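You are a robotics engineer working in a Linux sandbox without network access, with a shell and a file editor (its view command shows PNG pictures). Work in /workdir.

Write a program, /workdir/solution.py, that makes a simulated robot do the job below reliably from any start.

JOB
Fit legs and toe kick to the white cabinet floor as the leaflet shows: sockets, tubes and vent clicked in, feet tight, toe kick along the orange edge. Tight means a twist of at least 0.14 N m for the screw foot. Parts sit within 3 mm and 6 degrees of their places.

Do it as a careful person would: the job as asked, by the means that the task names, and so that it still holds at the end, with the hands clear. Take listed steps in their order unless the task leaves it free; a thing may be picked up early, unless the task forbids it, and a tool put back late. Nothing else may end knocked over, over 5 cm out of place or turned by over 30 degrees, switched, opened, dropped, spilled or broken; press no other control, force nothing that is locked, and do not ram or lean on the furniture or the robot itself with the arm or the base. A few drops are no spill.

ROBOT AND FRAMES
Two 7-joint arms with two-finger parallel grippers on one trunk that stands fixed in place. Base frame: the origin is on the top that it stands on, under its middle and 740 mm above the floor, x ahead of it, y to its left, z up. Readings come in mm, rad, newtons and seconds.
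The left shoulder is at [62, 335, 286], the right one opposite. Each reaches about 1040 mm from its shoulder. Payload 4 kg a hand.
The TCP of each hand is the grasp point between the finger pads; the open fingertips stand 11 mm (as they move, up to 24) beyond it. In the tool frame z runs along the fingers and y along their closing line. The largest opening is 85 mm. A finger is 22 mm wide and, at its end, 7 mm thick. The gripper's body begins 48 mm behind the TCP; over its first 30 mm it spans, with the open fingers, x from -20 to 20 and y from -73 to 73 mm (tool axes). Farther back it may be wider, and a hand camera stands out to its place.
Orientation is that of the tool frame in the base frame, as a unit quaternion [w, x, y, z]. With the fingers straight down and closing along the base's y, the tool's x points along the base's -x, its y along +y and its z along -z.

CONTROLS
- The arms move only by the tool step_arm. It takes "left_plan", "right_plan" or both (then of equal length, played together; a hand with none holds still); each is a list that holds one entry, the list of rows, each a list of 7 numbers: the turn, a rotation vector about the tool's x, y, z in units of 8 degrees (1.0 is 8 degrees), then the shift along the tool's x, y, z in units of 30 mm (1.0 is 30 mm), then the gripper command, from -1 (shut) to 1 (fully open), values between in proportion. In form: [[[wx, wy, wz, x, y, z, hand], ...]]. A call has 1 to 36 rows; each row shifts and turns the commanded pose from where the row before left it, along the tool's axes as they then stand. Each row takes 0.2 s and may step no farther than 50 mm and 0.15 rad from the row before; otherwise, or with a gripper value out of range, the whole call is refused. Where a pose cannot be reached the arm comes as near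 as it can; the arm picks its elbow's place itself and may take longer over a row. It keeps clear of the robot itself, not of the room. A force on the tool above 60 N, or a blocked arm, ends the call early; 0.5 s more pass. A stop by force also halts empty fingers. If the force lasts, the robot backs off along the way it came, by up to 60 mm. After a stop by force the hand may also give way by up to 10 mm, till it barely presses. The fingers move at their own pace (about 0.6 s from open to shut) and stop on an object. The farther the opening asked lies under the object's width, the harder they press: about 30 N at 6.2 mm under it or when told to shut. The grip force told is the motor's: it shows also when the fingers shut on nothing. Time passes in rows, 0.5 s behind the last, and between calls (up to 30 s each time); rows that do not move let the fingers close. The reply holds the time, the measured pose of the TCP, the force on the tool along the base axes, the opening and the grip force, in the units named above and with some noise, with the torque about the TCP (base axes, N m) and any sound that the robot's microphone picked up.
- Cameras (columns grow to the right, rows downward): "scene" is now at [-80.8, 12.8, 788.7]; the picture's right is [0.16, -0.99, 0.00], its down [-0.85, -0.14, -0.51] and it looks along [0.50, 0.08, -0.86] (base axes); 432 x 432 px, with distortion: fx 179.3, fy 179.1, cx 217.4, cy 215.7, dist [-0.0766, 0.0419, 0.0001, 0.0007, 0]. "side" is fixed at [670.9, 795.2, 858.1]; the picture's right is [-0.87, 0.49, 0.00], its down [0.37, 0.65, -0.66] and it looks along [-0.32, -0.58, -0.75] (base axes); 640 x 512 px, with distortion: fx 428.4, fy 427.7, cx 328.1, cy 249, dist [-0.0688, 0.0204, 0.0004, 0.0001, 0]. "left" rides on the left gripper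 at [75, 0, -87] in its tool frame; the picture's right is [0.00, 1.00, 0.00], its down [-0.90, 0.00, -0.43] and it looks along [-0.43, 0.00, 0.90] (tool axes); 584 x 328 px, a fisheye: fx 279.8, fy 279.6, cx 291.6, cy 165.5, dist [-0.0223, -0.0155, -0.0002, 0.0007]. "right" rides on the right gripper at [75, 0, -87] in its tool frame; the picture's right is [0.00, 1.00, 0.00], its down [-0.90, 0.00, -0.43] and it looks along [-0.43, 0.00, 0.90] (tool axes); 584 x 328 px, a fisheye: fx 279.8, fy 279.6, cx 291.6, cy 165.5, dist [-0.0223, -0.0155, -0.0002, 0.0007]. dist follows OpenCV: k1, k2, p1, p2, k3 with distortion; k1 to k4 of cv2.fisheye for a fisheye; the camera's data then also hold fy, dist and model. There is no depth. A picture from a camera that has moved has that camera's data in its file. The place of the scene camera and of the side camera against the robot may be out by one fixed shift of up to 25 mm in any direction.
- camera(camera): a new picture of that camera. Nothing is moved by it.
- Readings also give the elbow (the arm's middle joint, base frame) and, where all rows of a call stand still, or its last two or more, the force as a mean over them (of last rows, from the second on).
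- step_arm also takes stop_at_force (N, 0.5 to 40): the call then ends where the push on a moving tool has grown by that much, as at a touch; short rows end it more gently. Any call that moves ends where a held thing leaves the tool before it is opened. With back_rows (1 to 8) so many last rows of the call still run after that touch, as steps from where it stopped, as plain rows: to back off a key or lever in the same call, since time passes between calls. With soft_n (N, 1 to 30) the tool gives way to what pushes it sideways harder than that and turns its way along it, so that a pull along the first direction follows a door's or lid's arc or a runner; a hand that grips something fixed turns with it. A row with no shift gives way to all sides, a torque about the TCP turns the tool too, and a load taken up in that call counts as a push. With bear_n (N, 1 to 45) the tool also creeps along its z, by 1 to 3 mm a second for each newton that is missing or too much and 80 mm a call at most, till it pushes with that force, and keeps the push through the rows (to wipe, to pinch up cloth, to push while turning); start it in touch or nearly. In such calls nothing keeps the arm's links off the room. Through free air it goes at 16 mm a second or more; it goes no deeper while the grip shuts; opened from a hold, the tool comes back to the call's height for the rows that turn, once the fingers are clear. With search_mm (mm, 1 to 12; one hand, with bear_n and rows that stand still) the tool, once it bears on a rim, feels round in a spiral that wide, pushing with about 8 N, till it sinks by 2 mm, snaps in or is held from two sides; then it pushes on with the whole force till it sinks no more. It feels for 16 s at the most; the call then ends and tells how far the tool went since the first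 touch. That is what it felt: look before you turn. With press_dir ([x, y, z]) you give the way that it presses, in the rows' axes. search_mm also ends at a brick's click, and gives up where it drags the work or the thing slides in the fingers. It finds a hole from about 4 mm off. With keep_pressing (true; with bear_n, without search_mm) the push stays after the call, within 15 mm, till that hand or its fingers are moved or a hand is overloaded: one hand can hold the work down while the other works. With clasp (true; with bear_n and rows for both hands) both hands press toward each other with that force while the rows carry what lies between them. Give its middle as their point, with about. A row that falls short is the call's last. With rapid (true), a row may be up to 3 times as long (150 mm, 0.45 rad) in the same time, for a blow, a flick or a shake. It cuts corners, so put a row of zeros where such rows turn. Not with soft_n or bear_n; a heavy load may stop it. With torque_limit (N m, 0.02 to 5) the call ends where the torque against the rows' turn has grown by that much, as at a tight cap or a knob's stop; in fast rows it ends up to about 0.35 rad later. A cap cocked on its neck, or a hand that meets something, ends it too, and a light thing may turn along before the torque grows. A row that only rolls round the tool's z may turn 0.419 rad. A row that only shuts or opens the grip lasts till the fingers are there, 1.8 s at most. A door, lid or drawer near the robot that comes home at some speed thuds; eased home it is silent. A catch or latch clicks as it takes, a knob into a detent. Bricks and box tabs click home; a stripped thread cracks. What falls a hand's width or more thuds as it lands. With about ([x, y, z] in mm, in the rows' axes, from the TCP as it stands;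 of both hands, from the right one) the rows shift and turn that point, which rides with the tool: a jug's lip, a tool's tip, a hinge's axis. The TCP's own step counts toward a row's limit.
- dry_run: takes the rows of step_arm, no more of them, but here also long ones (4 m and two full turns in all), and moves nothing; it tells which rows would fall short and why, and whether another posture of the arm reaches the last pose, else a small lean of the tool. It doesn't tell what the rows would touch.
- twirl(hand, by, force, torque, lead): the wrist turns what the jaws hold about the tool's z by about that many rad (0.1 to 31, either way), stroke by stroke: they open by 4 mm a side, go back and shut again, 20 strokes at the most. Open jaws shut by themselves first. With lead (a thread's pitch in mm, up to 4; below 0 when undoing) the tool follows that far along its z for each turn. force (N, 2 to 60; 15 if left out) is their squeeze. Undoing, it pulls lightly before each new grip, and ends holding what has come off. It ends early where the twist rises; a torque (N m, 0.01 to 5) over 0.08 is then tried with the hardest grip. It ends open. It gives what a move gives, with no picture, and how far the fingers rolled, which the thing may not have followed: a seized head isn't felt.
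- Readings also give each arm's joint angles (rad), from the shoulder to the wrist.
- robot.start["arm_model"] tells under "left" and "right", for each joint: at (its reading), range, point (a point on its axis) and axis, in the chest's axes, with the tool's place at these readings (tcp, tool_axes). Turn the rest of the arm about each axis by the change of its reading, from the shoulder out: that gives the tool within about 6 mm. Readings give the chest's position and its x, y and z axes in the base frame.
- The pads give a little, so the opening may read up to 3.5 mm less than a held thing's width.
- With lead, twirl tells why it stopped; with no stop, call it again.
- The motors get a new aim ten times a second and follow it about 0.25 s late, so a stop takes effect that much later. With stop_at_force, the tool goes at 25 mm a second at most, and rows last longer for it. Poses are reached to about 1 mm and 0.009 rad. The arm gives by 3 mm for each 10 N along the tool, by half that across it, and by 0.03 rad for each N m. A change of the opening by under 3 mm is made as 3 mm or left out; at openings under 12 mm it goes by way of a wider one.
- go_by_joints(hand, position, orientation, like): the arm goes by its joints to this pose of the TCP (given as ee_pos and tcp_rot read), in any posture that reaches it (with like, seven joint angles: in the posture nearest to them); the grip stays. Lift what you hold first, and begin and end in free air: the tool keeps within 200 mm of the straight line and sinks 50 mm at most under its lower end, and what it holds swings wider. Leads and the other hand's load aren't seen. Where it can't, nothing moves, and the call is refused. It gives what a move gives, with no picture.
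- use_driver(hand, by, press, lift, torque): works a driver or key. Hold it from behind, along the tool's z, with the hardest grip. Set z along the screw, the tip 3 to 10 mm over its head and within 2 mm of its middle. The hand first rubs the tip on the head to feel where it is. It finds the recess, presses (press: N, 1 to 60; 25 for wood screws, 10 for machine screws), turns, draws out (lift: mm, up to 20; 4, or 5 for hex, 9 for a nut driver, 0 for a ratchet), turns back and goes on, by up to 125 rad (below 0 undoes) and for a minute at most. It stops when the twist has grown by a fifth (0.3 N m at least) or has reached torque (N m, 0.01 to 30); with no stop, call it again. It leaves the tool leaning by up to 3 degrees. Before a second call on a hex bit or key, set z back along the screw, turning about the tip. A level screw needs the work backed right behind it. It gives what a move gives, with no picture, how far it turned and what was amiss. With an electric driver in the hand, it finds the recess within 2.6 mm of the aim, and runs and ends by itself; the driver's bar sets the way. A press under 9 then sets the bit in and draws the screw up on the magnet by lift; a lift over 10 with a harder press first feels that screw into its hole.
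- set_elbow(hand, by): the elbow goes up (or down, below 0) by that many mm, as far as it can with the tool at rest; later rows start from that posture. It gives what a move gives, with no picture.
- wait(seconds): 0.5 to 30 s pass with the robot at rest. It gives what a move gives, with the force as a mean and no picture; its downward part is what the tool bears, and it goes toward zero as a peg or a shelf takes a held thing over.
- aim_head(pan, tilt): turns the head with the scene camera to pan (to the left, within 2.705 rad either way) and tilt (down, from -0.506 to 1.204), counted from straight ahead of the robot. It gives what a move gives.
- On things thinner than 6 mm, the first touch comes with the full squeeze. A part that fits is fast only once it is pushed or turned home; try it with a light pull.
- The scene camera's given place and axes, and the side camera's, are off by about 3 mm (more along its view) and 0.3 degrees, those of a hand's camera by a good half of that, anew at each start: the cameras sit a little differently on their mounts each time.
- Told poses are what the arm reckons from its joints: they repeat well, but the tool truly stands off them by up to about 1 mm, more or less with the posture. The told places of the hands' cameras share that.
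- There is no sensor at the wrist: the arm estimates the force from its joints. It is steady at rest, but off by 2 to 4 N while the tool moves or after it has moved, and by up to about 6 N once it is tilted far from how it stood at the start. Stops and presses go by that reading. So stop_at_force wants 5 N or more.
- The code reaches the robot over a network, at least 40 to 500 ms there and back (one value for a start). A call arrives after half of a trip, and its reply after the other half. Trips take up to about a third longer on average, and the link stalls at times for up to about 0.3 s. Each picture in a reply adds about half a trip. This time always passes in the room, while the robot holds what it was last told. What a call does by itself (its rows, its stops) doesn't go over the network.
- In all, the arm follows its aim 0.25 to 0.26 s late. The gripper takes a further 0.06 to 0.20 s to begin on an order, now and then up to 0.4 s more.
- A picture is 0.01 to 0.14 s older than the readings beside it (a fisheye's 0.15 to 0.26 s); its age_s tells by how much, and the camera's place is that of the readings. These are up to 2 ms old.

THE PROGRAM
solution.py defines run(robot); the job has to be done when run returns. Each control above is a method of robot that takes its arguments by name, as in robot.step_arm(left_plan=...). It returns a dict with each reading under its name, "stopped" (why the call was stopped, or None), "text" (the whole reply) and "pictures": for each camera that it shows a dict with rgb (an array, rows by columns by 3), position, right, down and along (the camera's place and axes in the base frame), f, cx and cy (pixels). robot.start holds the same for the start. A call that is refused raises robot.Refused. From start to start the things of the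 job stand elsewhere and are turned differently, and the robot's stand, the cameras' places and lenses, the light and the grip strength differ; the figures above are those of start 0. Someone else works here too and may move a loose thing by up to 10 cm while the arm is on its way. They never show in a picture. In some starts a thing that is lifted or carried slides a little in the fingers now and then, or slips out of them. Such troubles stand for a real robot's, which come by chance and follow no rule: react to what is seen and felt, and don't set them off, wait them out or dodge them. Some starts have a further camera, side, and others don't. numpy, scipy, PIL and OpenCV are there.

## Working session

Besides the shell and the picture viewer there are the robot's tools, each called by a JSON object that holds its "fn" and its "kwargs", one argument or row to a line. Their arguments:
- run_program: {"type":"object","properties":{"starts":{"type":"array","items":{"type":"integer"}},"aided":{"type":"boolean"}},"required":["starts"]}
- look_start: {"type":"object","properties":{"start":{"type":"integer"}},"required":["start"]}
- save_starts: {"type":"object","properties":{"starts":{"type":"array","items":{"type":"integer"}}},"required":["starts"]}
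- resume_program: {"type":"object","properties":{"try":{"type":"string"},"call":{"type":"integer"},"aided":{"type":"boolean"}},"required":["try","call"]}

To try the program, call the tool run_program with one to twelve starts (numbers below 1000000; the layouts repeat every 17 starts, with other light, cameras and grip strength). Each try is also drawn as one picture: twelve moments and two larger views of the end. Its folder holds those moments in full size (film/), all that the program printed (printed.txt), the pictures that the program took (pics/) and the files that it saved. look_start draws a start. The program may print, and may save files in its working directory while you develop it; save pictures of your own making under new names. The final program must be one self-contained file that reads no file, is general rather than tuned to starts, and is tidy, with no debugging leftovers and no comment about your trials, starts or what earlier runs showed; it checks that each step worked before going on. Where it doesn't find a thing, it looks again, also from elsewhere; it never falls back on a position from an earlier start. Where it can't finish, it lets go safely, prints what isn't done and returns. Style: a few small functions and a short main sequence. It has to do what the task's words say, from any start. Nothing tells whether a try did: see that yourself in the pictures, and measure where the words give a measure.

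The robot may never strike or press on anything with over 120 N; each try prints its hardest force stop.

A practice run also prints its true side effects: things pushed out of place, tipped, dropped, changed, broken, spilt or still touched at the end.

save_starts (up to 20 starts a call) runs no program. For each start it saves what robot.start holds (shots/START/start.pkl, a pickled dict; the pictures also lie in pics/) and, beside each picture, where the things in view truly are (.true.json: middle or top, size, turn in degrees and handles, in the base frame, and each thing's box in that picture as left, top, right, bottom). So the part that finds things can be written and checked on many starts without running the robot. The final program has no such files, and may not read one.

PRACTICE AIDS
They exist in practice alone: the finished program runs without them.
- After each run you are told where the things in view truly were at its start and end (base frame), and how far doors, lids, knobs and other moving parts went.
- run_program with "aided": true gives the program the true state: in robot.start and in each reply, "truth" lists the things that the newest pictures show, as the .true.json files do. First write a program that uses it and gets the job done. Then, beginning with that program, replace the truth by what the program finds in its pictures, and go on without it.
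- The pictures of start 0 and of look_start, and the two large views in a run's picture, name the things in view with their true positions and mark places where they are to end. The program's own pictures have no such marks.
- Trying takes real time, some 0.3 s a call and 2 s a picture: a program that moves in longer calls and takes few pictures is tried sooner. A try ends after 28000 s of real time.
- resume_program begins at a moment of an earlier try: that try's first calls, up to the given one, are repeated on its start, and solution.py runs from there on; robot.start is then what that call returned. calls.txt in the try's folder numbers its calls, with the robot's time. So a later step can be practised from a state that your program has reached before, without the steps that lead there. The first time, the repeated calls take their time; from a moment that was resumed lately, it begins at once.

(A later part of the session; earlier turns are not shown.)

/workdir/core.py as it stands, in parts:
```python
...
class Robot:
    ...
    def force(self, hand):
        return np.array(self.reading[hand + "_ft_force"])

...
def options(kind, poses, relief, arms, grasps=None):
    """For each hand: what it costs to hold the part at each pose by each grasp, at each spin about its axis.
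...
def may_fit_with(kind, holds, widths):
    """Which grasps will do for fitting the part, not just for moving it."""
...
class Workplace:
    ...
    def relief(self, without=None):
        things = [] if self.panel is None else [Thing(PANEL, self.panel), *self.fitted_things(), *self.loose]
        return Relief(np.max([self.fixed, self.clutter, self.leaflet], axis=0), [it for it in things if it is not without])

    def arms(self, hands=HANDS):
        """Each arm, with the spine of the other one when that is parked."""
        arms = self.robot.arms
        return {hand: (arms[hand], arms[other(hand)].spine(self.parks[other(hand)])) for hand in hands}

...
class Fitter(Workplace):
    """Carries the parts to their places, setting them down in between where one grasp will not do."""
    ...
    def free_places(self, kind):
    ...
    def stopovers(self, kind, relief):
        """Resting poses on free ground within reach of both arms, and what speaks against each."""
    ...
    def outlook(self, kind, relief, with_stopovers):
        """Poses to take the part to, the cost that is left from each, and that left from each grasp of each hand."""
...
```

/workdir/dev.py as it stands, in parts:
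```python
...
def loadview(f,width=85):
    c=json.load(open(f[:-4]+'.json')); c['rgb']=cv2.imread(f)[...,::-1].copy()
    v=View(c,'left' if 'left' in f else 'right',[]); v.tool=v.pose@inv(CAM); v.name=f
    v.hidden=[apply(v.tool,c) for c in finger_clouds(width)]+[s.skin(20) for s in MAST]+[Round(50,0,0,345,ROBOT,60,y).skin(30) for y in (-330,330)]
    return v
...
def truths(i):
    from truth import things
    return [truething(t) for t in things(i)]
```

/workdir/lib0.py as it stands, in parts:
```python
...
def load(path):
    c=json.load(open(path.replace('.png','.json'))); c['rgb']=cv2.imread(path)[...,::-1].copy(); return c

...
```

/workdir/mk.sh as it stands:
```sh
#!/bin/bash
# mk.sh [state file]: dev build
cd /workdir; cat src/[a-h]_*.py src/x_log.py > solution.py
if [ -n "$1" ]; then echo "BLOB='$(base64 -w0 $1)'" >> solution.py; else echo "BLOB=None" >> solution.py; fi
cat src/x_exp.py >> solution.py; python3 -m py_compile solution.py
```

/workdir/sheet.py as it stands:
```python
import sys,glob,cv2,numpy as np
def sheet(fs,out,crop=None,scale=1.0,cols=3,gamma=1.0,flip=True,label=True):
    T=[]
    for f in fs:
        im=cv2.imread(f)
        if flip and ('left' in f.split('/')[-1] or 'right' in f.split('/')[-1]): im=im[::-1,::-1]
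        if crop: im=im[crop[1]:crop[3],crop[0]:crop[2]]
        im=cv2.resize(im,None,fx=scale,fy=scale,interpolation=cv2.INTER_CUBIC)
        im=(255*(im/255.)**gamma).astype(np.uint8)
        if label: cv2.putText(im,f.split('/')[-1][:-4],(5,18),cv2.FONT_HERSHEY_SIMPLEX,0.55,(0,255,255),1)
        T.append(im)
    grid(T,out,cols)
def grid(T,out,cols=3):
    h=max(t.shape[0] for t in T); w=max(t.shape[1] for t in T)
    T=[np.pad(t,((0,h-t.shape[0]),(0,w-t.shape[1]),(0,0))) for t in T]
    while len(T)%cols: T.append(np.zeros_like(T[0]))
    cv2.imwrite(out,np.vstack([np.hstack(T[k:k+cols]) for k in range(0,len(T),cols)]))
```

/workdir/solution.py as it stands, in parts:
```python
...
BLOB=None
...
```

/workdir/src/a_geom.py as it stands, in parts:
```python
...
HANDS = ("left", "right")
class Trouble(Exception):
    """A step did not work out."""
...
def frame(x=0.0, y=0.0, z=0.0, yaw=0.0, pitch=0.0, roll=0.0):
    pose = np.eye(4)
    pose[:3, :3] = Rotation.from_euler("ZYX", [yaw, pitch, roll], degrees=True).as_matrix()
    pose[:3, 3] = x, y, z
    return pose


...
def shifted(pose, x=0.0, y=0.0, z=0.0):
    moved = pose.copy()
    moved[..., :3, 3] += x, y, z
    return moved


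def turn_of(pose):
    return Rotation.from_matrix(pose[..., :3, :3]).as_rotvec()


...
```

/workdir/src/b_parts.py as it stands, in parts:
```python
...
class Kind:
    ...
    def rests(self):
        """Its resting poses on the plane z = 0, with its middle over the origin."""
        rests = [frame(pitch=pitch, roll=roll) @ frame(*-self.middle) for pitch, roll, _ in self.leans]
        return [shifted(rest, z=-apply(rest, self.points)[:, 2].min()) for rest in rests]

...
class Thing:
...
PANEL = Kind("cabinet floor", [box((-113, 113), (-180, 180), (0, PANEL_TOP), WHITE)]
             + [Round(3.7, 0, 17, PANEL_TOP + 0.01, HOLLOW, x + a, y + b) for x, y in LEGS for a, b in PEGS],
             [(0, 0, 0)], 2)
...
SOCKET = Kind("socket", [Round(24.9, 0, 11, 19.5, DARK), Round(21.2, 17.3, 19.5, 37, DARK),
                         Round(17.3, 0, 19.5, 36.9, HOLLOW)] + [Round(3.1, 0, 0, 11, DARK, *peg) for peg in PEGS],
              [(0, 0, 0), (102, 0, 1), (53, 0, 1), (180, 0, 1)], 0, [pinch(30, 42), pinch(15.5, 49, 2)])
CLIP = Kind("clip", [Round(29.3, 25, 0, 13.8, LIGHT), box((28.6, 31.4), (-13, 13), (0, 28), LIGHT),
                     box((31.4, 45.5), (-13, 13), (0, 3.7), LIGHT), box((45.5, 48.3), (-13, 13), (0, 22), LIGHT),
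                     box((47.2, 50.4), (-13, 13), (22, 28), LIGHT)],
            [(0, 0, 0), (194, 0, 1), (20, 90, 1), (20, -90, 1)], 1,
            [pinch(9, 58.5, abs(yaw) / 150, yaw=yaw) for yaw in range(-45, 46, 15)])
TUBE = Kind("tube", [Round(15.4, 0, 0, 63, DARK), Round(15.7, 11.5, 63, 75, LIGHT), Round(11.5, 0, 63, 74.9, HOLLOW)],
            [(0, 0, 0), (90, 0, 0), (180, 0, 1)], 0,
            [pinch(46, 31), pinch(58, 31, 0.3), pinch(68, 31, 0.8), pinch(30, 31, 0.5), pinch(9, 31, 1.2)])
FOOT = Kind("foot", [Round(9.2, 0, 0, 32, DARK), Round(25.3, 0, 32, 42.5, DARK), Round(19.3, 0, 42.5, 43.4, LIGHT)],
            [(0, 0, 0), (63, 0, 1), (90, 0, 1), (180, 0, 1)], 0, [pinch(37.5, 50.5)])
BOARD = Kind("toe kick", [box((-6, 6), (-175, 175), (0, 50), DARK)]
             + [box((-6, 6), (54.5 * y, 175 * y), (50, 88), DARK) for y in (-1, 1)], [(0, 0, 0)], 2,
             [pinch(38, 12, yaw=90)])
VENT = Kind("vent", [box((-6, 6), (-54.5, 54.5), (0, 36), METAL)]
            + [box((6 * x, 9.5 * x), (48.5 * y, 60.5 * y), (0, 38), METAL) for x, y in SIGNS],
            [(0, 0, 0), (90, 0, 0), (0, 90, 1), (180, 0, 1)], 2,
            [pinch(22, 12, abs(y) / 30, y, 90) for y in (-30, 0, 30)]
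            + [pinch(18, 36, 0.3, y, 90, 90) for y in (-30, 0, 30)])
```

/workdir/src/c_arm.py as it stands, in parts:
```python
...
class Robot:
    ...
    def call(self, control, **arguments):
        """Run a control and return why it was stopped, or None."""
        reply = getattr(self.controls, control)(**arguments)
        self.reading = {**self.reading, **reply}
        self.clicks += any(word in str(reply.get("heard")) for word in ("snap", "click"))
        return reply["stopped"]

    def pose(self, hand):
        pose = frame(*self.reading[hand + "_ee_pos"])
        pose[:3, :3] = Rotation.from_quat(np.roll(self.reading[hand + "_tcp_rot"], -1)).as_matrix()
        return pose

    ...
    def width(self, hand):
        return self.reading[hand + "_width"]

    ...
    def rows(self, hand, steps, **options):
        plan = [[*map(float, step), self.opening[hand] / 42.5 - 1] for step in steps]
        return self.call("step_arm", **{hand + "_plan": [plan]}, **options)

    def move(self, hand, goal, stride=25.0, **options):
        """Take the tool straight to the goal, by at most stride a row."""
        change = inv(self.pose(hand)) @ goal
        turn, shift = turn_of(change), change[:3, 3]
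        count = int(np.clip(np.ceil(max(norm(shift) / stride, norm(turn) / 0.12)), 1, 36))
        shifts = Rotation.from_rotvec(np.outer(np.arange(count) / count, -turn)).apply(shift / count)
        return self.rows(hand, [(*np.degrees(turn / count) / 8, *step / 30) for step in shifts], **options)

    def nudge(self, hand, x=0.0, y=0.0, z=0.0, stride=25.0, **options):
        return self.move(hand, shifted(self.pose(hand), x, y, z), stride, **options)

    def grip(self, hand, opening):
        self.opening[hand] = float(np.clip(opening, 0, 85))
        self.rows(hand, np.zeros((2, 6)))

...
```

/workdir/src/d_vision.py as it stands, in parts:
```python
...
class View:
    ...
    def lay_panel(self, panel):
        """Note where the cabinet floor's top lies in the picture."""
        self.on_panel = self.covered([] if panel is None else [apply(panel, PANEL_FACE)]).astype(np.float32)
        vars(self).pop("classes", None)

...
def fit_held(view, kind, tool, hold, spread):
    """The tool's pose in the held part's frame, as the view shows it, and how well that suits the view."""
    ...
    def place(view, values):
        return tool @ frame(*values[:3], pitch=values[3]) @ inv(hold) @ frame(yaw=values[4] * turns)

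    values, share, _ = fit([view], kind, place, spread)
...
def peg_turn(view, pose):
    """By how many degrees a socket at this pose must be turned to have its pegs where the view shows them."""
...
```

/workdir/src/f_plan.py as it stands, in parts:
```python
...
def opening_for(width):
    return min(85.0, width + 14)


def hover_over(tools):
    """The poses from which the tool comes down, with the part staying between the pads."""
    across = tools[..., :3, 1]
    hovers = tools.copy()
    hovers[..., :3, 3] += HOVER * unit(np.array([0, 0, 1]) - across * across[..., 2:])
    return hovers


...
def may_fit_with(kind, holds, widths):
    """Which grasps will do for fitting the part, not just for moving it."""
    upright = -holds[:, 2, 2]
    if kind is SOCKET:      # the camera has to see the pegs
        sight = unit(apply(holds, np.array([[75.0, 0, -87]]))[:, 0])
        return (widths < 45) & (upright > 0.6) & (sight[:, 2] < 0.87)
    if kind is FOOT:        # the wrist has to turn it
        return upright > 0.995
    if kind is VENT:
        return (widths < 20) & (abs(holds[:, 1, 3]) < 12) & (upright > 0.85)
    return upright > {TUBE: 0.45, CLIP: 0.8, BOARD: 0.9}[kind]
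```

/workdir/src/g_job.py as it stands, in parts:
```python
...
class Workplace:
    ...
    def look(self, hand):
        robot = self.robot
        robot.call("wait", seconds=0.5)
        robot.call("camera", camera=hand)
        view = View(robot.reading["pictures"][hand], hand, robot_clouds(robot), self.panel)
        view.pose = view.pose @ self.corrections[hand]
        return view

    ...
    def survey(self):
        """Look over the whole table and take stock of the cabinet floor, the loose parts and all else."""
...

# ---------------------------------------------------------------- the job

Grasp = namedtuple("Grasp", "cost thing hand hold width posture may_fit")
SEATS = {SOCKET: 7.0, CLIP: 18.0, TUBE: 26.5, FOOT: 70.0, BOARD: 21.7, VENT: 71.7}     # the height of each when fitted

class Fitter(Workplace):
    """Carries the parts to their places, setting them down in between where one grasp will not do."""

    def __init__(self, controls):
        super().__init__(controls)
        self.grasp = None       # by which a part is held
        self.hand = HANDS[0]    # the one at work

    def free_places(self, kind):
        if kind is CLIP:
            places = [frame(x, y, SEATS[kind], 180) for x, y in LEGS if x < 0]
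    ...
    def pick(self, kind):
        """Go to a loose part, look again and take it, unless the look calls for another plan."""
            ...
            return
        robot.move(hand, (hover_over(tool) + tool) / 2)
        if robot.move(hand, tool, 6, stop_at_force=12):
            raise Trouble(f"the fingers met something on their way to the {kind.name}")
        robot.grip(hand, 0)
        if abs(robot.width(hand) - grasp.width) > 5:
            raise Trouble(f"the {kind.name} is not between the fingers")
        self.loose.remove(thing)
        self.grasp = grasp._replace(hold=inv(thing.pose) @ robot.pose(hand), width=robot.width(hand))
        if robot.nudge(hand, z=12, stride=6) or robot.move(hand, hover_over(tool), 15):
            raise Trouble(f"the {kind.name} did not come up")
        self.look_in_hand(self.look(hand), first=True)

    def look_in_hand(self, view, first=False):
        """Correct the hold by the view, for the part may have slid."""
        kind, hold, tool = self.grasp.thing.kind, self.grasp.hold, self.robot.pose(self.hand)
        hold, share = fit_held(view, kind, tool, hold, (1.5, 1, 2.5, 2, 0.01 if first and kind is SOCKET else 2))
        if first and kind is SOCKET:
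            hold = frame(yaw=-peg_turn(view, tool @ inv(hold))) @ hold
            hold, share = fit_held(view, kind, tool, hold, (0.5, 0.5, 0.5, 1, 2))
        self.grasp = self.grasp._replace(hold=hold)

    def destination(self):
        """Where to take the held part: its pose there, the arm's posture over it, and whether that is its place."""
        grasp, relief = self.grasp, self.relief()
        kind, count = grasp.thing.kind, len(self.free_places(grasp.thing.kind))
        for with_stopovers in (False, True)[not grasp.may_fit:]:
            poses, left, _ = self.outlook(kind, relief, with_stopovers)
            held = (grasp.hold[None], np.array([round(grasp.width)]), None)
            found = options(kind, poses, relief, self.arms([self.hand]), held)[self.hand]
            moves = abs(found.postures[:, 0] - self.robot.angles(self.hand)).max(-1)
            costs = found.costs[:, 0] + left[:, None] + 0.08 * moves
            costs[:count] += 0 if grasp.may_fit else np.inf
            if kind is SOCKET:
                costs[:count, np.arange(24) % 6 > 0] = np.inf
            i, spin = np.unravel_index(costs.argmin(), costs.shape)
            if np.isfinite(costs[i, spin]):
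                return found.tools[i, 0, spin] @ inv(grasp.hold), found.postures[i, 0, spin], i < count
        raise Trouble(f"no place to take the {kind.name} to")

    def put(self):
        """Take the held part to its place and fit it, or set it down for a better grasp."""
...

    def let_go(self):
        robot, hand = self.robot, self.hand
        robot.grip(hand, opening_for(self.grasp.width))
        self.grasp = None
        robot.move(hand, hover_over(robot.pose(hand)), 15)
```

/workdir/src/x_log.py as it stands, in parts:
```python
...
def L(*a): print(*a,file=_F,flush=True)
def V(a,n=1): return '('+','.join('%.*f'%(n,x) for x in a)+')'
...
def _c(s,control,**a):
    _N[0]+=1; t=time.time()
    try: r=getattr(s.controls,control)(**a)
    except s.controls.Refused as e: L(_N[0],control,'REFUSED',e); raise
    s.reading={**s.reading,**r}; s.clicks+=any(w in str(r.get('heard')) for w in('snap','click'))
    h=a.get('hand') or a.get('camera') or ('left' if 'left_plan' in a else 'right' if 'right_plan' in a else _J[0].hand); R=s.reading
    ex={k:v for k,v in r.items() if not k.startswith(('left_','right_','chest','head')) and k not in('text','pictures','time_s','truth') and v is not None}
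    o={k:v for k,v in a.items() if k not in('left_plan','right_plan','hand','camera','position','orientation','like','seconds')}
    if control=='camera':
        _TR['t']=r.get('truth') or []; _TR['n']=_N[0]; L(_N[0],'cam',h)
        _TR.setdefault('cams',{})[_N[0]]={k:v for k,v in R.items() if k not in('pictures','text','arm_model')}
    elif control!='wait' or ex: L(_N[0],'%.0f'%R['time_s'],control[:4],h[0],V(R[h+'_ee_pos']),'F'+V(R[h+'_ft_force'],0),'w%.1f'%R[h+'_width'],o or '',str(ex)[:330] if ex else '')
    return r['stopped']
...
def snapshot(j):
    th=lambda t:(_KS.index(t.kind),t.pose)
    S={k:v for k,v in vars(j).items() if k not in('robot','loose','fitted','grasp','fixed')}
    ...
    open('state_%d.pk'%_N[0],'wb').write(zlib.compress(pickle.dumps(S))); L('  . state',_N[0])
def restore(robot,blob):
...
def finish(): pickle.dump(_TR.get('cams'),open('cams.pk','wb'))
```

```bash
cd /workdir; grep -o "stopped in row 7[^\"]*" runs/012_start0/log.txt | head -1; sed -n 75,77p runs/012_start0/calls.txt | cut -c1-600
cat > t_vent.py <<'E'
from dev import *
import time
class C: pass
i=int(sys.argv[1])
c=C(); c.start=pickle.load(open(f'shots/{i}/start.pkl','rb')); W=Fitter(c); T=truths(i)
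W.panel=[t for t in T if t.kind is PANEL][0].pose; W.clutter[:]=0; W.leaflet[:]=0
for k in (SOCKET,CLIP,TUBE,FOOT,BOARD): W.fitted+=[(k,p) for p in W.free_places(k)]
v=Thing(VENT,frame(500,560,0,30)@VENT.rests[1]); W.loose=[v]
R=W.relief(v); holds,widths,gc=VENT.grasps
print(len(holds),may_fit_with(VENT,holds,widths).sum())
stops,dr=W.stopovers(VENT,R); print(len(stops),[p[:3,3].round() for p in stops[::8]])
t=time.time(); poses,left,on=W.outlook(VENT,R,True); print(left,time.time()-t)
O=options(VENT,poses,R,W.arms())
for j,p in enumerate(poses):
    print(j,p[2,:3].round(1),[(h,int(np.isfinite(O[h].costs[j].min(1))[widths<20].sum()),int(np.isfinite(O[h].costs[j].min(1))[widths>20].sum())) for h in HANDS])
    if j>22: break
E
python3 t_vent.py 0
```

```text
stopped in row 7 (right hand): the force on the tool changed by as much as was asked; the commanded pose now lies on the row's line, as far along as the tool got
75 192.4 s step_arm
76 198.8 s step_arm
77 200.8 s step_arm
572 40
48 [array([350., 147.,  18.]), array([369., 147.,  28.]), array([350., 128.,  78.]), array([-232., -278.,    0.]), array([-213., -278.,   10.]), array([-232., -297.,   60.])]
[ 0.    1.8   1.8   1.8   1.8  10.57 10.57  8.35  9.9  10.57 10.57  8.26 10.57  7.25  8.5   4.58  8.29  7.25  9.74  6.83  8.06 12.1  12.1   9.54 10.94  2.02  2.19  2.12
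  2.12  8.26  8.35  8.47  8.56  8.47  8.56  8.56  8.56  3.7   7.46  7.61  5.78  7.14  5.82  4.52  4.    9.95  9.96  9.18  9.36] 3.101654529571533
0 [0. 0. 1.] [('left', 116, 0), ('right', 116, 0)]
1 [0. 0. 1.] [('left', 60, 0), ('right', 60, 0)]
2 [0. 0. 1.] [('left', 60, 0), ('right', 60, 0)]
3 [0. 0. 1.] [('left', 142, 0), ('right', 136, 0)]
4 [0. 0. 1.] [('left', 76, 0), ('right', 76, 0)]
5 [-1.  0.  0.] [('left', 0, 64), ('right', 0, 64)]
6 [-1.  0.  0.] [('left', 0, 62), ('right', 0, 64)]
7 [-1.  0.  0.] [('left', 0, 86), ('right', 0, 88)]
8 [-1.  0.  0.] [('left', 0, 68), ('right', 0, 68)]
9 [-1.  0.  0.] [('left', 0, 64), ('right', 0, 64)]
10 [-1.  0.  0.] [('left', 0, 62), ('right', 0, 64)]
11 [-1.  0.  0.] [('left', 0, 86), ('right', 0, 88)]
12 [-1.  0.  0.] [('left', 0, 68), ('right', 0, 68)]
13 [0. 1. 0.] [('left', 0, 80), ('right', 0, 50)]
14 [0. 1. 0.] [('left', 4, 4), ('right', 4, 4)]
15 [0. 1. 0.] [('left', 76, 4), ('right', 40, 4)]
16 [0. 1. 0.] [('left', 0, 4), ('right', 0, 4)]
17 [0. 1. 0.] [('left', 0, 80), ('right', 0, 50)]
18 [0. 1. 0.] [('left', 0, 4), ('right', 0, 0)]
19 [0. 1. 0.] [('left', 48, 4), ('right', 22, 4)]
20 [0. 1. 0.] [('left', 0, 6), ('right', 0, 6)]
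21 [-0.  0. -1.] [('left', 56, 0), ('right', 56, 0)]
22 [-0.  0. -1.] [('left', 56, 0), ('right', 56, 0)]
23 [-0.  0. -1.] [('left', 120, 0), ('right', 120, 0)]
```

```bash
cd /workdir; python3 - <<'E'
import re
s=open('src/g_job.py').read()
i=s.index("\n\n# ---------------------------------------------------------------- the job")
open('src/g_place.py','w').write(s[:i])
open('src/h_job.py','w').write(s[i:])
import os; os.remove('src/g_job.py')

p='src/c_arm.py'; s=open(p).read()
s=s.replace('''    def grip(self, hand, opening):''','''    def settle(self, hand, goal):
        """Take the tool to the goal through free air, and correct what it misses by."""
        for _ in range(3):
            stopped = self.move(hand, goal)
            miss = inv(goal) @ self.pose(hand)
            if stopped or norm(miss[:3, 3]) + 80 * norm(turn_of(miss)) < 0.8:
                break
        return stopped

    def press(self, hand, force):
        """Bear straight down with this force for a while."""
        return self.rows(hand, np.zeros((10, 6)), bear_n=force, press_dir=(-self.pose(hand)[2, :3]).tolist())

    def grip(self, hand, opening):''')
open(p,'w').write(s)

p='src/f_plan.py'; s=open(p).read()
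s=s.replace("sight[:, 2] < 0.87","sight[:, 2] < 0.8")
open(p,'w').write(s)

p='src/d_vision.py'; s=open(p).read()
s=s.replace('''        return tool @ frame(*values[:3], pitch=values[3]) @ inv(hold) @ frame(yaw=values[4] * turns)
''','''        return shifted(tool, *values[:3]) @ frame(pitch=values[3]) @ inv(hold) @ frame(yaw=values[4] * turns)
''')
open(p,'w').write(s)

p='src/h_job.py'; s=open(p).read()
s=s.replace('''        self.grasp = grasp._replace(hold=inv(thing.pose) @ robot.pose(hand), width=robot.width(hand))
''','''        miss = inv(tool) @ robot.pose(hand)     # the pads centre and square the part along their closing line
        hold = grasp.hold @ frame(miss[0, 3], 0, miss[2, 3], pitch=np.degrees(turn_of(miss)[1]))
        self.grasp = grasp._replace(hold=hold, width=robot.width(hand))
''')
a=s.index("    def look_in_hand"); b=s.index("    def destination")
s=s[:a]+'''    def look_in_hand(self, view, first=False):
        """Correct the hold by the view, for the part may have slid."""
        kind, hold, tool = self.grasp.thing.kind, self.grasp.hold, self.robot.pose(self.hand)
        spin = 2 if kind is CLIP or not first else 0.01
        kept, share = fit_held(view, kind, tool, hold, (0.6, 0.6, 0.2, 0.5, spin) if first else (0.1, 0.1, 0.1, 0.1, 0.3))
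        slid, better = fit_held(view, kind, tool, hold, (2, 2, 5, 4, spin))
        hold = slid if better > share + 0.15 else kept
        if first and kind is SOCKET:
            hold = frame(yaw=-peg_turn(view, tool @ inv(hold))) @ hold
            hold, share = fit_held(view, kind, tool, hold, (0.3, 0.3, 0.1, 0.3, 2))
        self.grasp = self.grasp._replace(hold=hold)

'''+s[b:]
a=s.index("    def let_go")
s=s[:a]+'''    def held_pose(self):
        return self.robot.pose(self.hand) @ inv(self.grasp.hold)

    def lower_into(self, pose, depth):
        """Lower the held part till it is well inside its seat, feeling round about while it lands on the rim."""
        robot, hand = self.robot, self.hand
        for x, y in PROBES:
            goal = shifted(pose, x, y) @ self.grasp.hold
            robot.settle(hand, shifted(goal, z=depth + 3))
            robot.move(hand, shifted(goal, z=-2), 2, stop_at_force=9)
            if self.held_pose()[2, 3] < pose[2, 3] + depth - 2.5:
                return
        raise Trouble(f"the {self.grasp.thing.kind.name} does not go into its seat")

    def let_go(self):
        robot, hand = self.robot, self.hand
        robot.grip(hand, opening_for(self.grasp.width))
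        self.grasp = None
        robot.move(hand, hover_over(robot.pose(hand)), 15)
'''
s=s.replace('''

class Fitter''','''
DEPTHS = {SOCKET: 11.0, CLIP: 8.5, TUBE: 17.5, FOOT: 31.5, BOARD: 24.3, VENT: 38.0}
PROBES = [(0, 0)] + [(r * np.cos(a), r * np.sin(a)) for r, n in ((1.1, 6), (2.2, 10)) for a in np.arange(n) * 2 * np.pi / n]


class Fitter''')
open(p,'w').write(s)

p='src/x_log.py'; s=open(p).read()
s=s.replace("and v is not None}","and v is not None and 'joints allow' not in k}\n    if 'stopped' in ex: ex['stopped']=ex['stopped'].replace('the force on the tool changed by as much as was asked','F').split('; the commanded')[0].replace('stopped in ','').replace(' hand)',')')")
s=s.replace("'like','seconds')","'like','seconds','press_dir')")
s=s.replace("o or '',str(ex)[:330] if ex else '')","' '.join('%s=%s'%(k[:4],v) for k,v in o.items()),' '.join('%s:%s'%(k[:5],v) for k,v in ex.items())[:330])")
open(p,'w').write(s)
E
cat > src/x_exp.py <<'E'

def _seat(self,kind,pose):
    robot,hand=self.robot,self.hand; goal=pose@self.grasp.hold; L('  . goal',V(goal[:3,3]))
    gap=lambda t:L('  . gap',t,V(self.held_pose()[:3,3]-pose[:3,3]),'clicks',robot.clicks)
    robot.move(hand,shifted(goal,z=DEPTHS[kind]+4),6,stop_at_force=10)
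    if kind in (BOARD,VENT): self.look(hand)
    self.lower_into(pose,DEPTHS[kind]); gap('in')
    n=robot.clicks
    if kind is FOOT:
        self.look(hand)
        for i in range(3):
            robot.call('twirl',hand=hand,by=12,force=20,torque=0.2,lead=2.5); gap('twirl'); self.look(hand)
            if 'twist' in robot.reading['text']: L(robot.reading['text'][:500]); break
    elif kind is CLIP:
        robot.press(hand,8); gap('press')
    else:
        for f in (12,22,32):
            robot.press(hand,f); gap('press%d'%f)
            if robot.clicks>n: break
    self.let_go(); self.look(hand)
Fitter.seat=_seat
def run(robot):
    j=restore(robot,BLOB) if BLOB else Fitter(robot)
    try:
        if not BLOB:
            for h in HANDS: j.robot.nudge(h,z=max(0,350-j.robot.pose(h)[2,3]),stride=40)
            j.survey()
        for kind in (SOCKET,CLIP,TUBE,FOOT,BOARD,VENT):
            for i in range(20):
                if not j.free_places(kind): break
                j.put() if j.grasp else j.pick(kind)
        snapshot(j)
    except Exception: L(traceback.format_exc()[-600:])
    finish()
E
./mk.sh; cat > lg.sh <<'E'
#!/bin/bash
# lg.sh run from to : compact log
awk -v a=$2 -v b=$3 '{ if ($1 ~ /^[0-9]+$/) n=$1; if (n>=a && n<=b) print }' /workdir/runs/$1*/log.txt | grep -v " cam \| state " | cut -c1-${4:-200}
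E
chmod +x lg.sh
```

```text
(no output)
```

{"fn": "run_program", "kwargs": {
  "starts": [0],
  "aided": true
}}

```text
start 0: the program ran to its end; ended at 262 s after 132 calls; force stops 0; side effects: cabsocket is still touched; picture: runs/013_start0/film.png
truly, at the start (base frame, mm): cabinet floor middle [350.0, 147.0, 9.0], turned -82.0 degrees; toe kick clip middle [420.0, 456.0, 14.0], turned 112.0 degrees; toe kick clip middle [396.0, 645.0, 14.0], turned -13.0 degrees; toe kick board middle [515.0, -170.0, 50.0], turned -90.0 degrees; leg socket middle [137.0, 174.0, 19.0], turned -8.0 degrees; leg tube middle [265.0, -236.0, 15.0], turned -38.0 degrees; screw foot middle [138.0, -153.0, 22.0], turned 24.0 degrees; leg socket middle [136.0, 435.0, 19.0], turned 111.0 degrees; leg tube middle [136.0, 81.0, 15.0], turned -136.0 degrees; screw foot middle [211.0, -371.0, 22.0], turned -49.0 degrees; leg socket middle [162.0, 335.0, 19.0], turned 75.0 degrees; leg tube middle [244.0, -116.0, 15.0], turned 134.0 degrees; screw foot middle [369.0, -283.0, 22.0], turned -63.0 degrees; leg socket middle [257.0, 416.0, 19.0], turned 129.0 degrees; leg tube middle [311.0, -140.0, 15.0], turned 79.0 degrees; screw foot middle [364.0, -384.0, 22.0], turned -57.0 degrees
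truly, at the end (base frame, mm): cabinet floor middle [350.0, 147.0, 9.0], turned -82.0 degrees; toe kick clip middle [420.0, 456.0, 14.0], turned 112.0 degrees; toe kick clip middle [396.0, 645.0, 14.0], turned -13.0 degrees; toe kick board middle [515.0, -170.0, 50.0], turned -90.0 degrees; leg socket middle [137.0, 174.0, 19.0], turned -8.0 degrees; leg tube middle [265.0, -236.0, 15.0], turned -38.0 degrees; screw foot middle [138.0, -153.0, 22.0], turned 24.0 degrees; leg socket middle [136.0, 435.0, 19.0], turned 111.0 degrees; leg tube middle [136.0, 81.0, 15.0], turned -136.0 degrees; screw foot middle [211.0, -371.0, 22.0], turned -49.0 degrees; leg socket middle [162.0, 335.0, 19.0], turned 75.0 degrees; leg tube middle [244.0, -116.0, 15.0], turned 134.0 degrees; screw foot middle [369.0, -283.0, 22.0], turned -63.0 degrees; leg socket middle [394.0, 278.0, 36.0], turned 100.0 degrees; leg tube middle [311.0, -140.0, 15.0], turned 79.0 degrees; screw foot middle [364.0, -384.0, 22.0], turned -57.0 degrees
```

```bash
cd /workdir; ./lg.sh 013 56 92; tail -8 runs/013*/log.txt
```

```text
  . calibrate 8 (351.1,147.0,0.0)(0.0,0.0,7.7) L(-0.6,-0.5,0.5)(-0.3,0.3,0.0) R(1.2,0.2,2.5)(-0.0,-0.1,-0.1) 
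  . choose 0.7 left socket(258.9,415.7,18.5) yaw0.0 up1.00 T(1.9,-0.3,-0.5) y129.0 t0 fit=True w42 toolz(-0.25,-0.07,-0.97) hold(4,1,45) 
57 156 step l (350.3,144.1,129.6) F(0,-1,-0) w56.4  
58 160 go_b l (262.8,417.2,114.9) F(1,-0,1) w56.4  
  . fit_resting 0.64 d(-1.5,-0.3,0.0) socket(257.3,415.4,18.5) yaw0.0 up1.00 T(0.3,-0.6,-0.5) y129.0 t0 
61 163 step l (260.8,416.0,80.1) F(0,2,1) w56.4  
62 165 step l (261.3,416.6,45.1) F(0,0,0) w56.4 stop=12 
63 167 step l (261.4,416.6,45.3) F(-0,0,0) w42.4  
64 169 step l (261.6,416.4,57.3) F(0,1,-1) w42.4  
65 170 step l (261.1,416.7,115.2) F(0,1,-2) w42.4  
  . fit_held 0.66 d(0.3,-0.2,0.0)(0.0,-0.7,0.0) socket(257.0,415.7,87.8) yaw0.1 up1.00 T(-0.0,-0.3,-0.2) y130.0 t0 
  . fit_held 0.66 d(0.2,-0.2,0.2)(0.0,-1.5,0.0) socket(256.5,415.6,87.7) yaw0.1 up1.00 T(-0.5,-0.4,-0.3) y130.0 t0 
  . peg_turn 38.0 
  . fit_held 0.69 d(0.0,-0.0,0.0)(-0.1,-0.2,-0.4) socket(256.9,415.7,87.8) yaw38.6 up1.00 T(-0.1,-0.3,-0.2) y130.0 t0 
  . destination socket(393.0,278.8,25.5) yaw7.7 up1.00 final=True q(0.2,0.5,-0.0,1.9,0.0,1.0,0.1) 
68 175 go_b l (397.2,276.7,122.3) F(1,1,-1) w42.4  
  . fit_held 0.60 d(0.0,-0.1,0.0)(-0.0,-0.0,-0.0) socket(393.2,278.5,95.5) yaw7.5 up1.00 T(0.2,-0.5,-0.5) y99.0 t1 
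  . fit_held 0.61 d(0.2,-0.3,-0.1)(0.1,-0.7,0.2) socket(393.2,278.7,95.6) yaw7.3 up1.00 T(0.2,-0.3,-0.4) y99.0 t1 
  . fit_resting 0.90 d(0.0,-0.0,0.0) cabinet floor(351.2,147.0,9.0) yaw7.5 up1.00 T(1.2,-0.0,0.0) y-82.0 t0 
  . goal (396.9,277.3,52.4)
71 181 step l (396.1,277.5,68.0) F(0,-1,0) w42.4 stop=10 
72 182 step l (397.0,277.8,66.0) F(0,-1,0) w42.4  
73 183 step l (397.0,276.8,67.0) F(0,-1,-1) w42.4  
74 184 step l (397.0,277.0,66.5) F(0,-1,-0) w42.4  
75 186 step l (397.8,277.6,62.5) F(1,-1,-1) w42.4 stop=9 stopp:row 5 (left): F stopp:the force on the tool changed by as much as was asked; the commanded pose now lies on the row's line, as far along 
76 187 step l (396.9,277.4,66.7) F(0,-1,-2) w42.4  
77 188 step l (398.3,276.4,66.4) F(-0,-1,-2) w42.4  
78 189 step l (398.8,277.7,66.4) F(-0,-2,-2) w42.4  
79 191 step l (397.8,277.0,62.0) F(-0,-2,-0) w42.4 stop=9 stopp:row 6 (left): F stopp:the force on the tool changed by as much as was asked; the commanded pose now lies on the row's line, as far along
80 193 step l (397.4,278.5,66.1) F(0,-2,-2) w42.4  
81 194 step l (398.5,278.3,66.2) F(0,-2,-1) w42.4  
82 195 step l (397.6,278.0,67.2) F(1,-2,-1) w42.4  
83 197 step l (397.2,277.7,62.2) F(0,-1,2) w42.4 stop=9 stopp:row 6 (left): F stopp:the force on the tool changed by as much as was asked; the commanded pose now lies on the row's line, as far along a
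84 198 step l (395.9,279.0,66.5) F(1,-0,-0) w42.4  
85 199 step l (396.2,277.9,66.3) F(1,-0,-1) w42.4  
86 200 step l (397.1,278.2,66.2) F(0,-0,-0) w42.4  
87 202 step l (397.7,278.3,62.4) F(0,0,0) w42.4 stop=9 stopp:row 5 (left): F stopp:the force on the tool changed by as much as was asked; the commanded pose now lies on the row's line, as far along as
88 203 step l (395.1,277.9,66.7) F(0,-0,-1) w42.4  
89 204 step l (395.3,276.7,65.2) F(0,0,-0) w42.4  
90 205 step l (395.9,276.9,66.8) F(0,0,-0) w42.4  
91 208 step l (396.8,277.7,62.0) F(-0,0,1) w42.4 stop=9 stopp:row 6 (left): F stopp:the force on the tool changed by as much as was asked; the commanded pose now lies on the row's line, as far along a
92 209 step l (395.5,275.9,66.9) F(0,-0,-2) w42.4  
    ~~~~~~~~~^^^^^^^^^^^^^^^^^^^^^^^^^^
  File "solution.py", line 1408, in _seat
    self.lower_into(pose,DEPTHS[kind]); gap('in')
    ~~~~~~~~~~~~~~~^^^^^^^^^^^^^^^^^^^
  File "solution.py", line 1322, in lower_into
    raise Trouble(f"the {self.grasp.thing.kind.name} does not go into its seat")
<run_path>.Trouble: the socket does not go into its seat
```

```bash
cd /workdir; ./lg.sh 013 92 140 70 | awk '{print $1,$5,$6,$8}' | paste - - - -; cat > t_see.py <<'E'
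from dev import *
import zlib
def state(run,n):
    S=pickle.loads(zlib.decompress(open(glob.glob(f'runs/{run}*/state_{n}.pk')[0],'rb').read())); return S
def view(run,n,S=None,width=85):
    f=[f for f in glob.glob(f'runs/{run}*/pics/{n:03d}_*.png') if 'left' in f or 'right' in f][0]
    v=loadview(f,width)
    if S: v.pose=v.pose@S['corrections'][v.hand]; v.lay_panel(S['panel'])
    return v
E
ls runs/013*/ runs/013*/pics | grep -v json | tail -12
```

```text
92 (395.5,275.9,66.9) F(0,-0,-2) 	93 (396.2,276.1,66.3) F(0,-1,-1) 	94 (396.5,276.2,66.3) F(0,-1,-1) 	95 (397.1,276.1,62.7) F(0,-1,0) stop=9
96 (396.7,276.6,66.7) F(0,-1,-1) 	97 (397.5,276.9,66.6) F(0,-0,-1) 	98 (397.5,275.7,66.4) F(-0,0,-1) 	99 (397.9,275.3,63.2) F(-0,0,-0) stop=9
100 (399.0,278.2,67.0) F(-0,-0,-2) 	101 (399.3,276.4,65.6) F(0,0,-1) 	102 (399.0,277.6,67.2) F(0,-0,-2) 	103 (399.5,277.2,62.9) F(1,-0,0) stop=9
104 (398.7,278.8,66.4) F(0,-1,-2) 	105 (398.5,278.8,63.0) F(0,-1,0) stop=9	106 (397.2,279.5,66.1) F(0,-0,-1) 	107 (397.6,279.4,62.8) F(-1,-1,0) stop=9
108 (396.3,279.1,66.1) F(-1,-1,-1) 	109 (397.1,279.0,63.0) F(-1,-2,1) stop=9	110 (394.2,278.8,66.3) F(-0,-1,-1) 	111 (395.7,279.2,65.8) F(-1,-1,0) 
112 (394.5,278.3,66.9) F(-1,-1,-0) 	113 (395.5,278.0,63.1) F(-1,-1,1) stop=9	114 (394.6,277.8,66.2) F(-1,-1,-1) 	115 (394.6,276.6,66.9) F(-0,-1,-1) 
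116 (394.4,277.5,65.7) F(-0,-0,-0) 	117 (395.1,277.6,63.0) F(-1,0,-0) stop=9	118 (394.8,276.5,66.3) F(-0,1,-2) 	119 (394.7,275.3,66.0) F(-0,0,-2) 
120 (395.9,276.5,67.1) F(-0,0,-2) 	121 (396.0,276.4,63.0) F(0,1,0) stop=9	122 (395.4,274.9,66.7) F(0,0,-2) 	123 (396.7,275.1,66.5) F(-0,0,-1) 
124 (395.4,275.0,65.9) F(0,-0,-1) 	125 (396.4,274.9,62.9) F(1,0,-1) stop=9	126 (397.8,275.3,65.8) F(0,0,-2) 	127 (397.7,274.9,67.7) F(1,0,-2) 
128 (397.2,275.4,65.8) F(1,-0,-2) 	129 (397.7,275.5,63.0) F(0,0,-0) stop=9	130 (398.7,275.8,66.0) F(0,0,-2) 	131 (398.8,275.8,66.7) F(0,0,-2) 
132 (398.2,276.1,62.7) F(1,1,-1) stop=9	!! does not into	k(kind)   	~~~~~^^   
File in w 	def g(s,*a,**k)  	~^^^^^^^^^^   	File in put 
self.seat(kind,   	~~~~~~~~~^^^^^^^^^^^^^^^^^^^^^^^^^^   	File in _seat 	self.lower_into(pose,DEPTHS[kind]);   
~~~~~~~~~~~~~~~^^^^^^^^^^^^^^^^^^^   	File in lower_into 	raise not go 	<run_path>.Trouble: not go its
   			
036_right.png
040_right.png
044_right.png
048_right.png
052_right.png
059_right.png
063_right.png
070_left.png
074_left.png
079_left.png
087_left.png
090_left.png
```

```bash
cd /workdir; cp src/x_exp.py src/x_full.py; cat > src/x_exp.py <<'E'

def wiggle(self,pose,force,radius,spin,n=36):
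    robot,hand=self.robot,self.hand; T0=robot.pose(hand); P=self.held_pose(); steps=[]; prev=T0
    for i in range(1,n+1):
        a=i*2*np.pi/8; r=radius*min(i/(n-8),(n-i)/4,1)
        T=frame(P[0,3]+r*np.cos(a),P[1,3]+r*np.sin(a),0,spin*np.sin(i*2*np.pi/4.5))@frame(-P[0,3],-P[1,3])@T0
        d=inv(prev)@T; steps.append((*np.degrees(turn_of(d))/8,*d[:3,3]/30)); prev=T
    robot.rows(hand,steps,bear_n=force,press_dir=(-T0[2,:3]).tolist())
def _seat(self,kind,pose):
    robot,hand=self.robot,self.hand
    def gap():
        H=inv(pose)@self.held_pose(); return V(H[:3,3])+'%.1f'%np.degrees(turn_of(H)[2])
    for how in ('press','wiggle','search'):
      for spin in (0,-2,2,-4):
        goal=pose@frame(yaw=spin)@self.grasp.hold
        robot.move(hand,shifted(goal,z=15)); robot.move(hand,shifted(goal,z=13)); g0=gap()
        if how=='press': robot.press(hand,13)
        elif how=='wiggle': wiggle(self,pose,9,2,3)
        else: robot.rows(hand,np.zeros((3,6)),bear_n=10,search_mm=3,press_dir=(-robot.pose(hand)[2,:3]).tolist())
        print(how,spin,g0,gap(),robot.clicks,V(robot.force(hand),0),str(robot.reading['stopped'])[30:130])
        if robot.clicks: raise Trouble('x')
        robot.nudge(hand,z=12,stride=4)
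    raise Trouble('x')
Fitter.seat=_seat
def run(robot):
    j=restore(robot,BLOB)
    try: j.put()
    except Exception: L(traceback.format_exc()[-600:])
    finish()
E
ls runs/013*/*.pk; ./mk.sh runs/013_start0/state_67.pk
```

```text
runs/013_start0/cams.pk
runs/013_start0/state_56.pk
runs/013_start0/state_67.pk
```

{"fn": "resume_program", "kwargs": {
  "try": "013_start0",
  "call": 67,
  "aided": true
}}

```text
start 0: the program ran to its end; ended at 295 s after 51 calls; force stops 0; side effects: cabsocket is still touched; picture: runs/014_start0/film.png
truly, at the start (base frame, mm): cabinet floor middle [350.0, 147.0, 9.0], turned -82.0 degrees; toe kick clip middle [420.0, 456.0, 14.0], turned 112.0 degrees; toe kick clip middle [396.0, 645.0, 14.0], turned -13.0 degrees; toe kick board middle [515.0, -170.0, 50.0], turned -90.0 degrees; leg socket middle [137.0, 174.0, 19.0], turned -8.0 degrees; leg tube middle [265.0, -236.0, 15.0], turned -38.0 degrees; screw foot middle [138.0, -153.0, 22.0], turned 24.0 degrees; leg socket middle [136.0, 435.0, 19.0], turned 111.0 degrees; leg tube middle [136.0, 81.0, 15.0], turned -136.0 degrees; screw foot middle [211.0, -371.0, 22.0], turned -49.0 degrees; leg socket middle [162.0, 335.0, 19.0], turned 75.0 degrees; leg tube middle [244.0, -116.0, 15.0], turned 134.0 degrees; screw foot middle [369.0, -283.0, 22.0], turned -63.0 degrees; leg socket middle [257.0, 416.0, 19.0], turned 129.0 degrees; leg tube middle [311.0, -140.0, 15.0], turned 79.0 degrees; screw foot middle [364.0, -384.0, 22.0], turned -57.0 degrees
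truly, at the end (base frame, mm): cabinet floor middle [355.0, 145.0, 9.0], turned -80.0 degrees; toe kick clip middle [420.0, 456.0, 14.0], turned 112.0 degrees; toe kick clip middle [396.0, 645.0, 14.0], turned -13.0 degrees; toe kick board middle [515.0, -170.0, 50.0], turned -90.0 degrees; leg socket middle [137.0, 174.0, 19.0], turned -8.0 degrees; leg tube middle [265.0, -236.0, 15.0], turned -38.0 degrees; screw foot middle [138.0, -153.0, 22.0], turned 24.0 degrees; leg socket middle [136.0, 435.0, 19.0], turned 111.0 degrees; leg tube middle [136.0, 81.0, 15.0], turned -136.0 degrees; screw foot middle [211.0, -371.0, 22.0], turned -49.0 degrees; leg socket middle [162.0, 335.0, 19.0], turned 75.0 degrees; leg tube middle [244.0, -116.0, 15.0], turned 134.0 degrees; screw foot middle [369.0, -283.0, 22.0], turned -63.0 degrees; leg socket middle [394.0, 278.0, 43.0], turned 100.0 degrees; leg tube middle [311.0, -140.0, 15.0], turned 79.0 degrees; screw foot middle [364.0, -384.0, 22.0], turned -57.0 degrees
press 0 (-0.1,0.0,13.3)0.1 (0.4,0.0,8.5)-0.7 0 (-1,1,11) 
press -2 (0.5,1.1,13.2)-2.2 (0.4,0.3,4.0)-2.2 0 (-2,-1,14) 
press 2 (-0.6,-0.2,12.4)2.2 (-0.3,0.3,10.0)1.7 0 (-3,-1,12) 
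press -4 (0.3,-0.0,12.3)-3.9 (0.4,-0.2,4.2)-3.8 0 (-2,0,12) 
wiggle 0 (0.3,-0.5,13.0)0.3 (0.9,-1.1,2.8)-0.9 0 (0,-1,10) 
wiggle -2 (0.3,0.5,12.2)-1.6 (2.0,-0.5,9.9)-2.0 0 (1,2,8) 
wiggle 2 (0.0,0.1,13.1)2.2 (1.6,-0.5,9.6)1.9 0 (0,1,8) 
wiggle -4 (0.1,-0.5,13.2)-4.2 (1.7,0.0,9.6)-4.3 0 (1,0,8) 
search 0 (-0.6,0.2,13.1)-0.1 (-2.3,0.2,3.6)-0.8 0 (-0,-1,0) it sank and bears again, or is held from two sides; the commanded pose is now the measured one
search -2 (0.4,-0.3,13.6)-2.0 (-2.4,1.6,4.3)-1.1 0 (1,0,1) it sank and bears again, or is held from two sides; the commanded pose is now the measured one
search 2 (-0.4,0.2,13.0)2.0 (-2.6,2.0,3.6)-1.0 0 (1,0,1) it sank and bears again, or is held from two sides; the commanded pose is now the measured one
search -4 (0.2,-0.1,12.8)-4.3 (3.1,-2.0,3.7)-2.5 0 (1,-0,0) it sank and bears again, or is held from two sides; the commanded pose is now the measured one
```

```bash
cd /workdir; python3 - <<'E'
p='src/c_arm.py'; s=open(p).read()
a=s.index("    def settle"); b=s.index("    def grip")
s=s[:a]+'''    def press(self, hand, force, **options):
        """Bear straight down with this force for a while."""
        return self.rows(hand, np.zeros((8, 6)), bear_n=force, press_dir=(-self.pose(hand)[2, :3]).tolist(), **options)

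'''+s[b:]
open(p,'w').write(s)
p='src/h_job.py'; s=open(p).read()
a=s.index("    def lower_into"); b=s.index("    def let_go")
s=s[:a]+'''    def gap(self, pose):
        """How far the held part is above this pose."""
        return self.held_pose()[2, 3] - pose[2, 3]

    def lower_into(self, pose, depth):
        """Lower the held part till it is well inside its seat, feeling round about if it lands on the rim."""
        robot, hand = self.robot, self.hand
        goal = pose @ self.grasp.hold
        robot.move(hand, shifted(goal, z=depth + 3), 6, stop_at_force=10)
        robot.move(hand, shifted(goal, z=-2), 2, stop_at_force=9)
        for options in ({}, {"search_mm": 3}, None):
            if self.gap(pose) < depth - 3:
                return
            if options is not None:
                robot.press(hand, 12, **options)
        raise Trouble(f"the {self.grasp.thing.kind.name} does not go into its seat")

'''+s[b:]
a=s.index("PROBES ="); b=s.index("\n",a)
s=s[:a]+s[b+1:]
open(p,'w').write(s)
p='src/x_log.py'; s=open(p).read()
s=s.replace("not k.startswith(('left_','right_','chest','head'))","not k.startswith(('left_','right_','chest','head','stopped_','stopped '))")
s=s.replace("if 'stopped' in ex: ex['stopped']=ex['stopped']","for k in [k for k in ex if k.startswith('stopp') and k!='stopped']: ex.pop(k)\n    if 'stopped' in ex: ex['stopped']=ex['stopped']")
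open(p,'w').write(s)
p='src/x_full.py'; s=open(p).read()
s=s.replace("    robot.move(hand,shifted(goal,z=DEPTHS[kind]+4),6,stop_at_force=10)\n    if kind in (BOARD,VENT): self.look(hand)\n","    if kind in (BOARD,VENT): robot.move(hand,shifted(goal,z=DEPTHS[kind]+4),6,stop_at_force=10); self.look(hand)\n")
s=s.replace("for f in (12,22,32)","for f in (14,22,32)")
open('src/x_exp.py','w').write(s)
E
./mk.sh runs/013_start0/state_67.pk
```

```text
(no output)
```

{"fn": "resume_program", "kwargs": {
  "try": "013_start0",
  "call": 67,
  "aided": true
}}

```text
start 0: the program ran to its end; ended at 902 s after 374 calls; force stops 0; side effects: none; picture: runs/015_start0/film.png
truly, at the start (base frame, mm): cabinet floor middle [350.0, 147.0, 9.0], turned -82.0 degrees; toe kick clip middle [420.0, 456.0, 14.0], turned 112.0 degrees; toe kick clip middle [396.0, 645.0, 14.0], turned -13.0 degrees; toe kick board middle [515.0, -170.0, 50.0], turned -90.0 degrees; leg socket middle [137.0, 174.0, 19.0], turned -8.0 degrees; leg tube middle [265.0, -236.0, 15.0], turned -38.0 degrees; screw foot middle [138.0, -153.0, 22.0], turned 24.0 degrees; leg socket middle [136.0, 435.0, 19.0], turned 111.0 degrees; leg tube middle [136.0, 81.0, 15.0], turned -136.0 degrees; screw foot middle [211.0, -371.0, 22.0], turned -49.0 degrees; leg socket middle [162.0, 335.0, 19.0], turned 75.0 degrees; leg tube middle [244.0, -116.0, 15.0], turned 134.0 degrees; screw foot middle [369.0, -283.0, 22.0], turned -63.0 degrees; leg socket middle [257.0, 416.0, 19.0], turned 129.0 degrees; leg tube middle [311.0, -140.0, 15.0], turned 79.0 degrees; screw foot middle [364.0, -384.0, 22.0], turned -57.0 degrees
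truly, at the end (base frame, mm): cabinet floor middle [351.0, 143.0, 9.0], turned -79.0 degrees; toe kick clip middle [307.0, 7.0, 32.0], turned -79.0 degrees; toe kick clip middle [151.0, -35.0, 14.0], turned -45.0 degrees; toe kick board middle [515.0, -170.0, 50.0], turned -90.0 degrees; leg socket middle [317.0, 9.0, 26.0], turned -79.0 degrees; leg tube middle [386.0, 277.0, 62.0], turned -109.0 degrees; screw foot middle [138.0, -153.0, 22.0], turned 24.0 degrees; leg socket middle [432.0, 31.0, 26.0], turned -79.0 degrees; leg tube middle [270.0, 255.0, 62.0], turned -95.0 degrees; screw foot middle [211.0, -371.0, 22.0], turned -49.0 degrees; leg socket middle [270.0, 255.0, 26.0], turned 101.0 degrees; leg tube middle [317.0, 9.0, 62.0], turned -124.0 degrees; screw foot middle [369.0, -283.0, 22.0], turned -63.0 degrees; leg socket middle [386.0, 277.0, 26.0], turned 101.0 degrees; leg tube middle [311.0, -140.0, 15.0], turned 79.0 degrees; screw foot middle [364.0, -384.0, 22.0], turned -57.0 degrees
```

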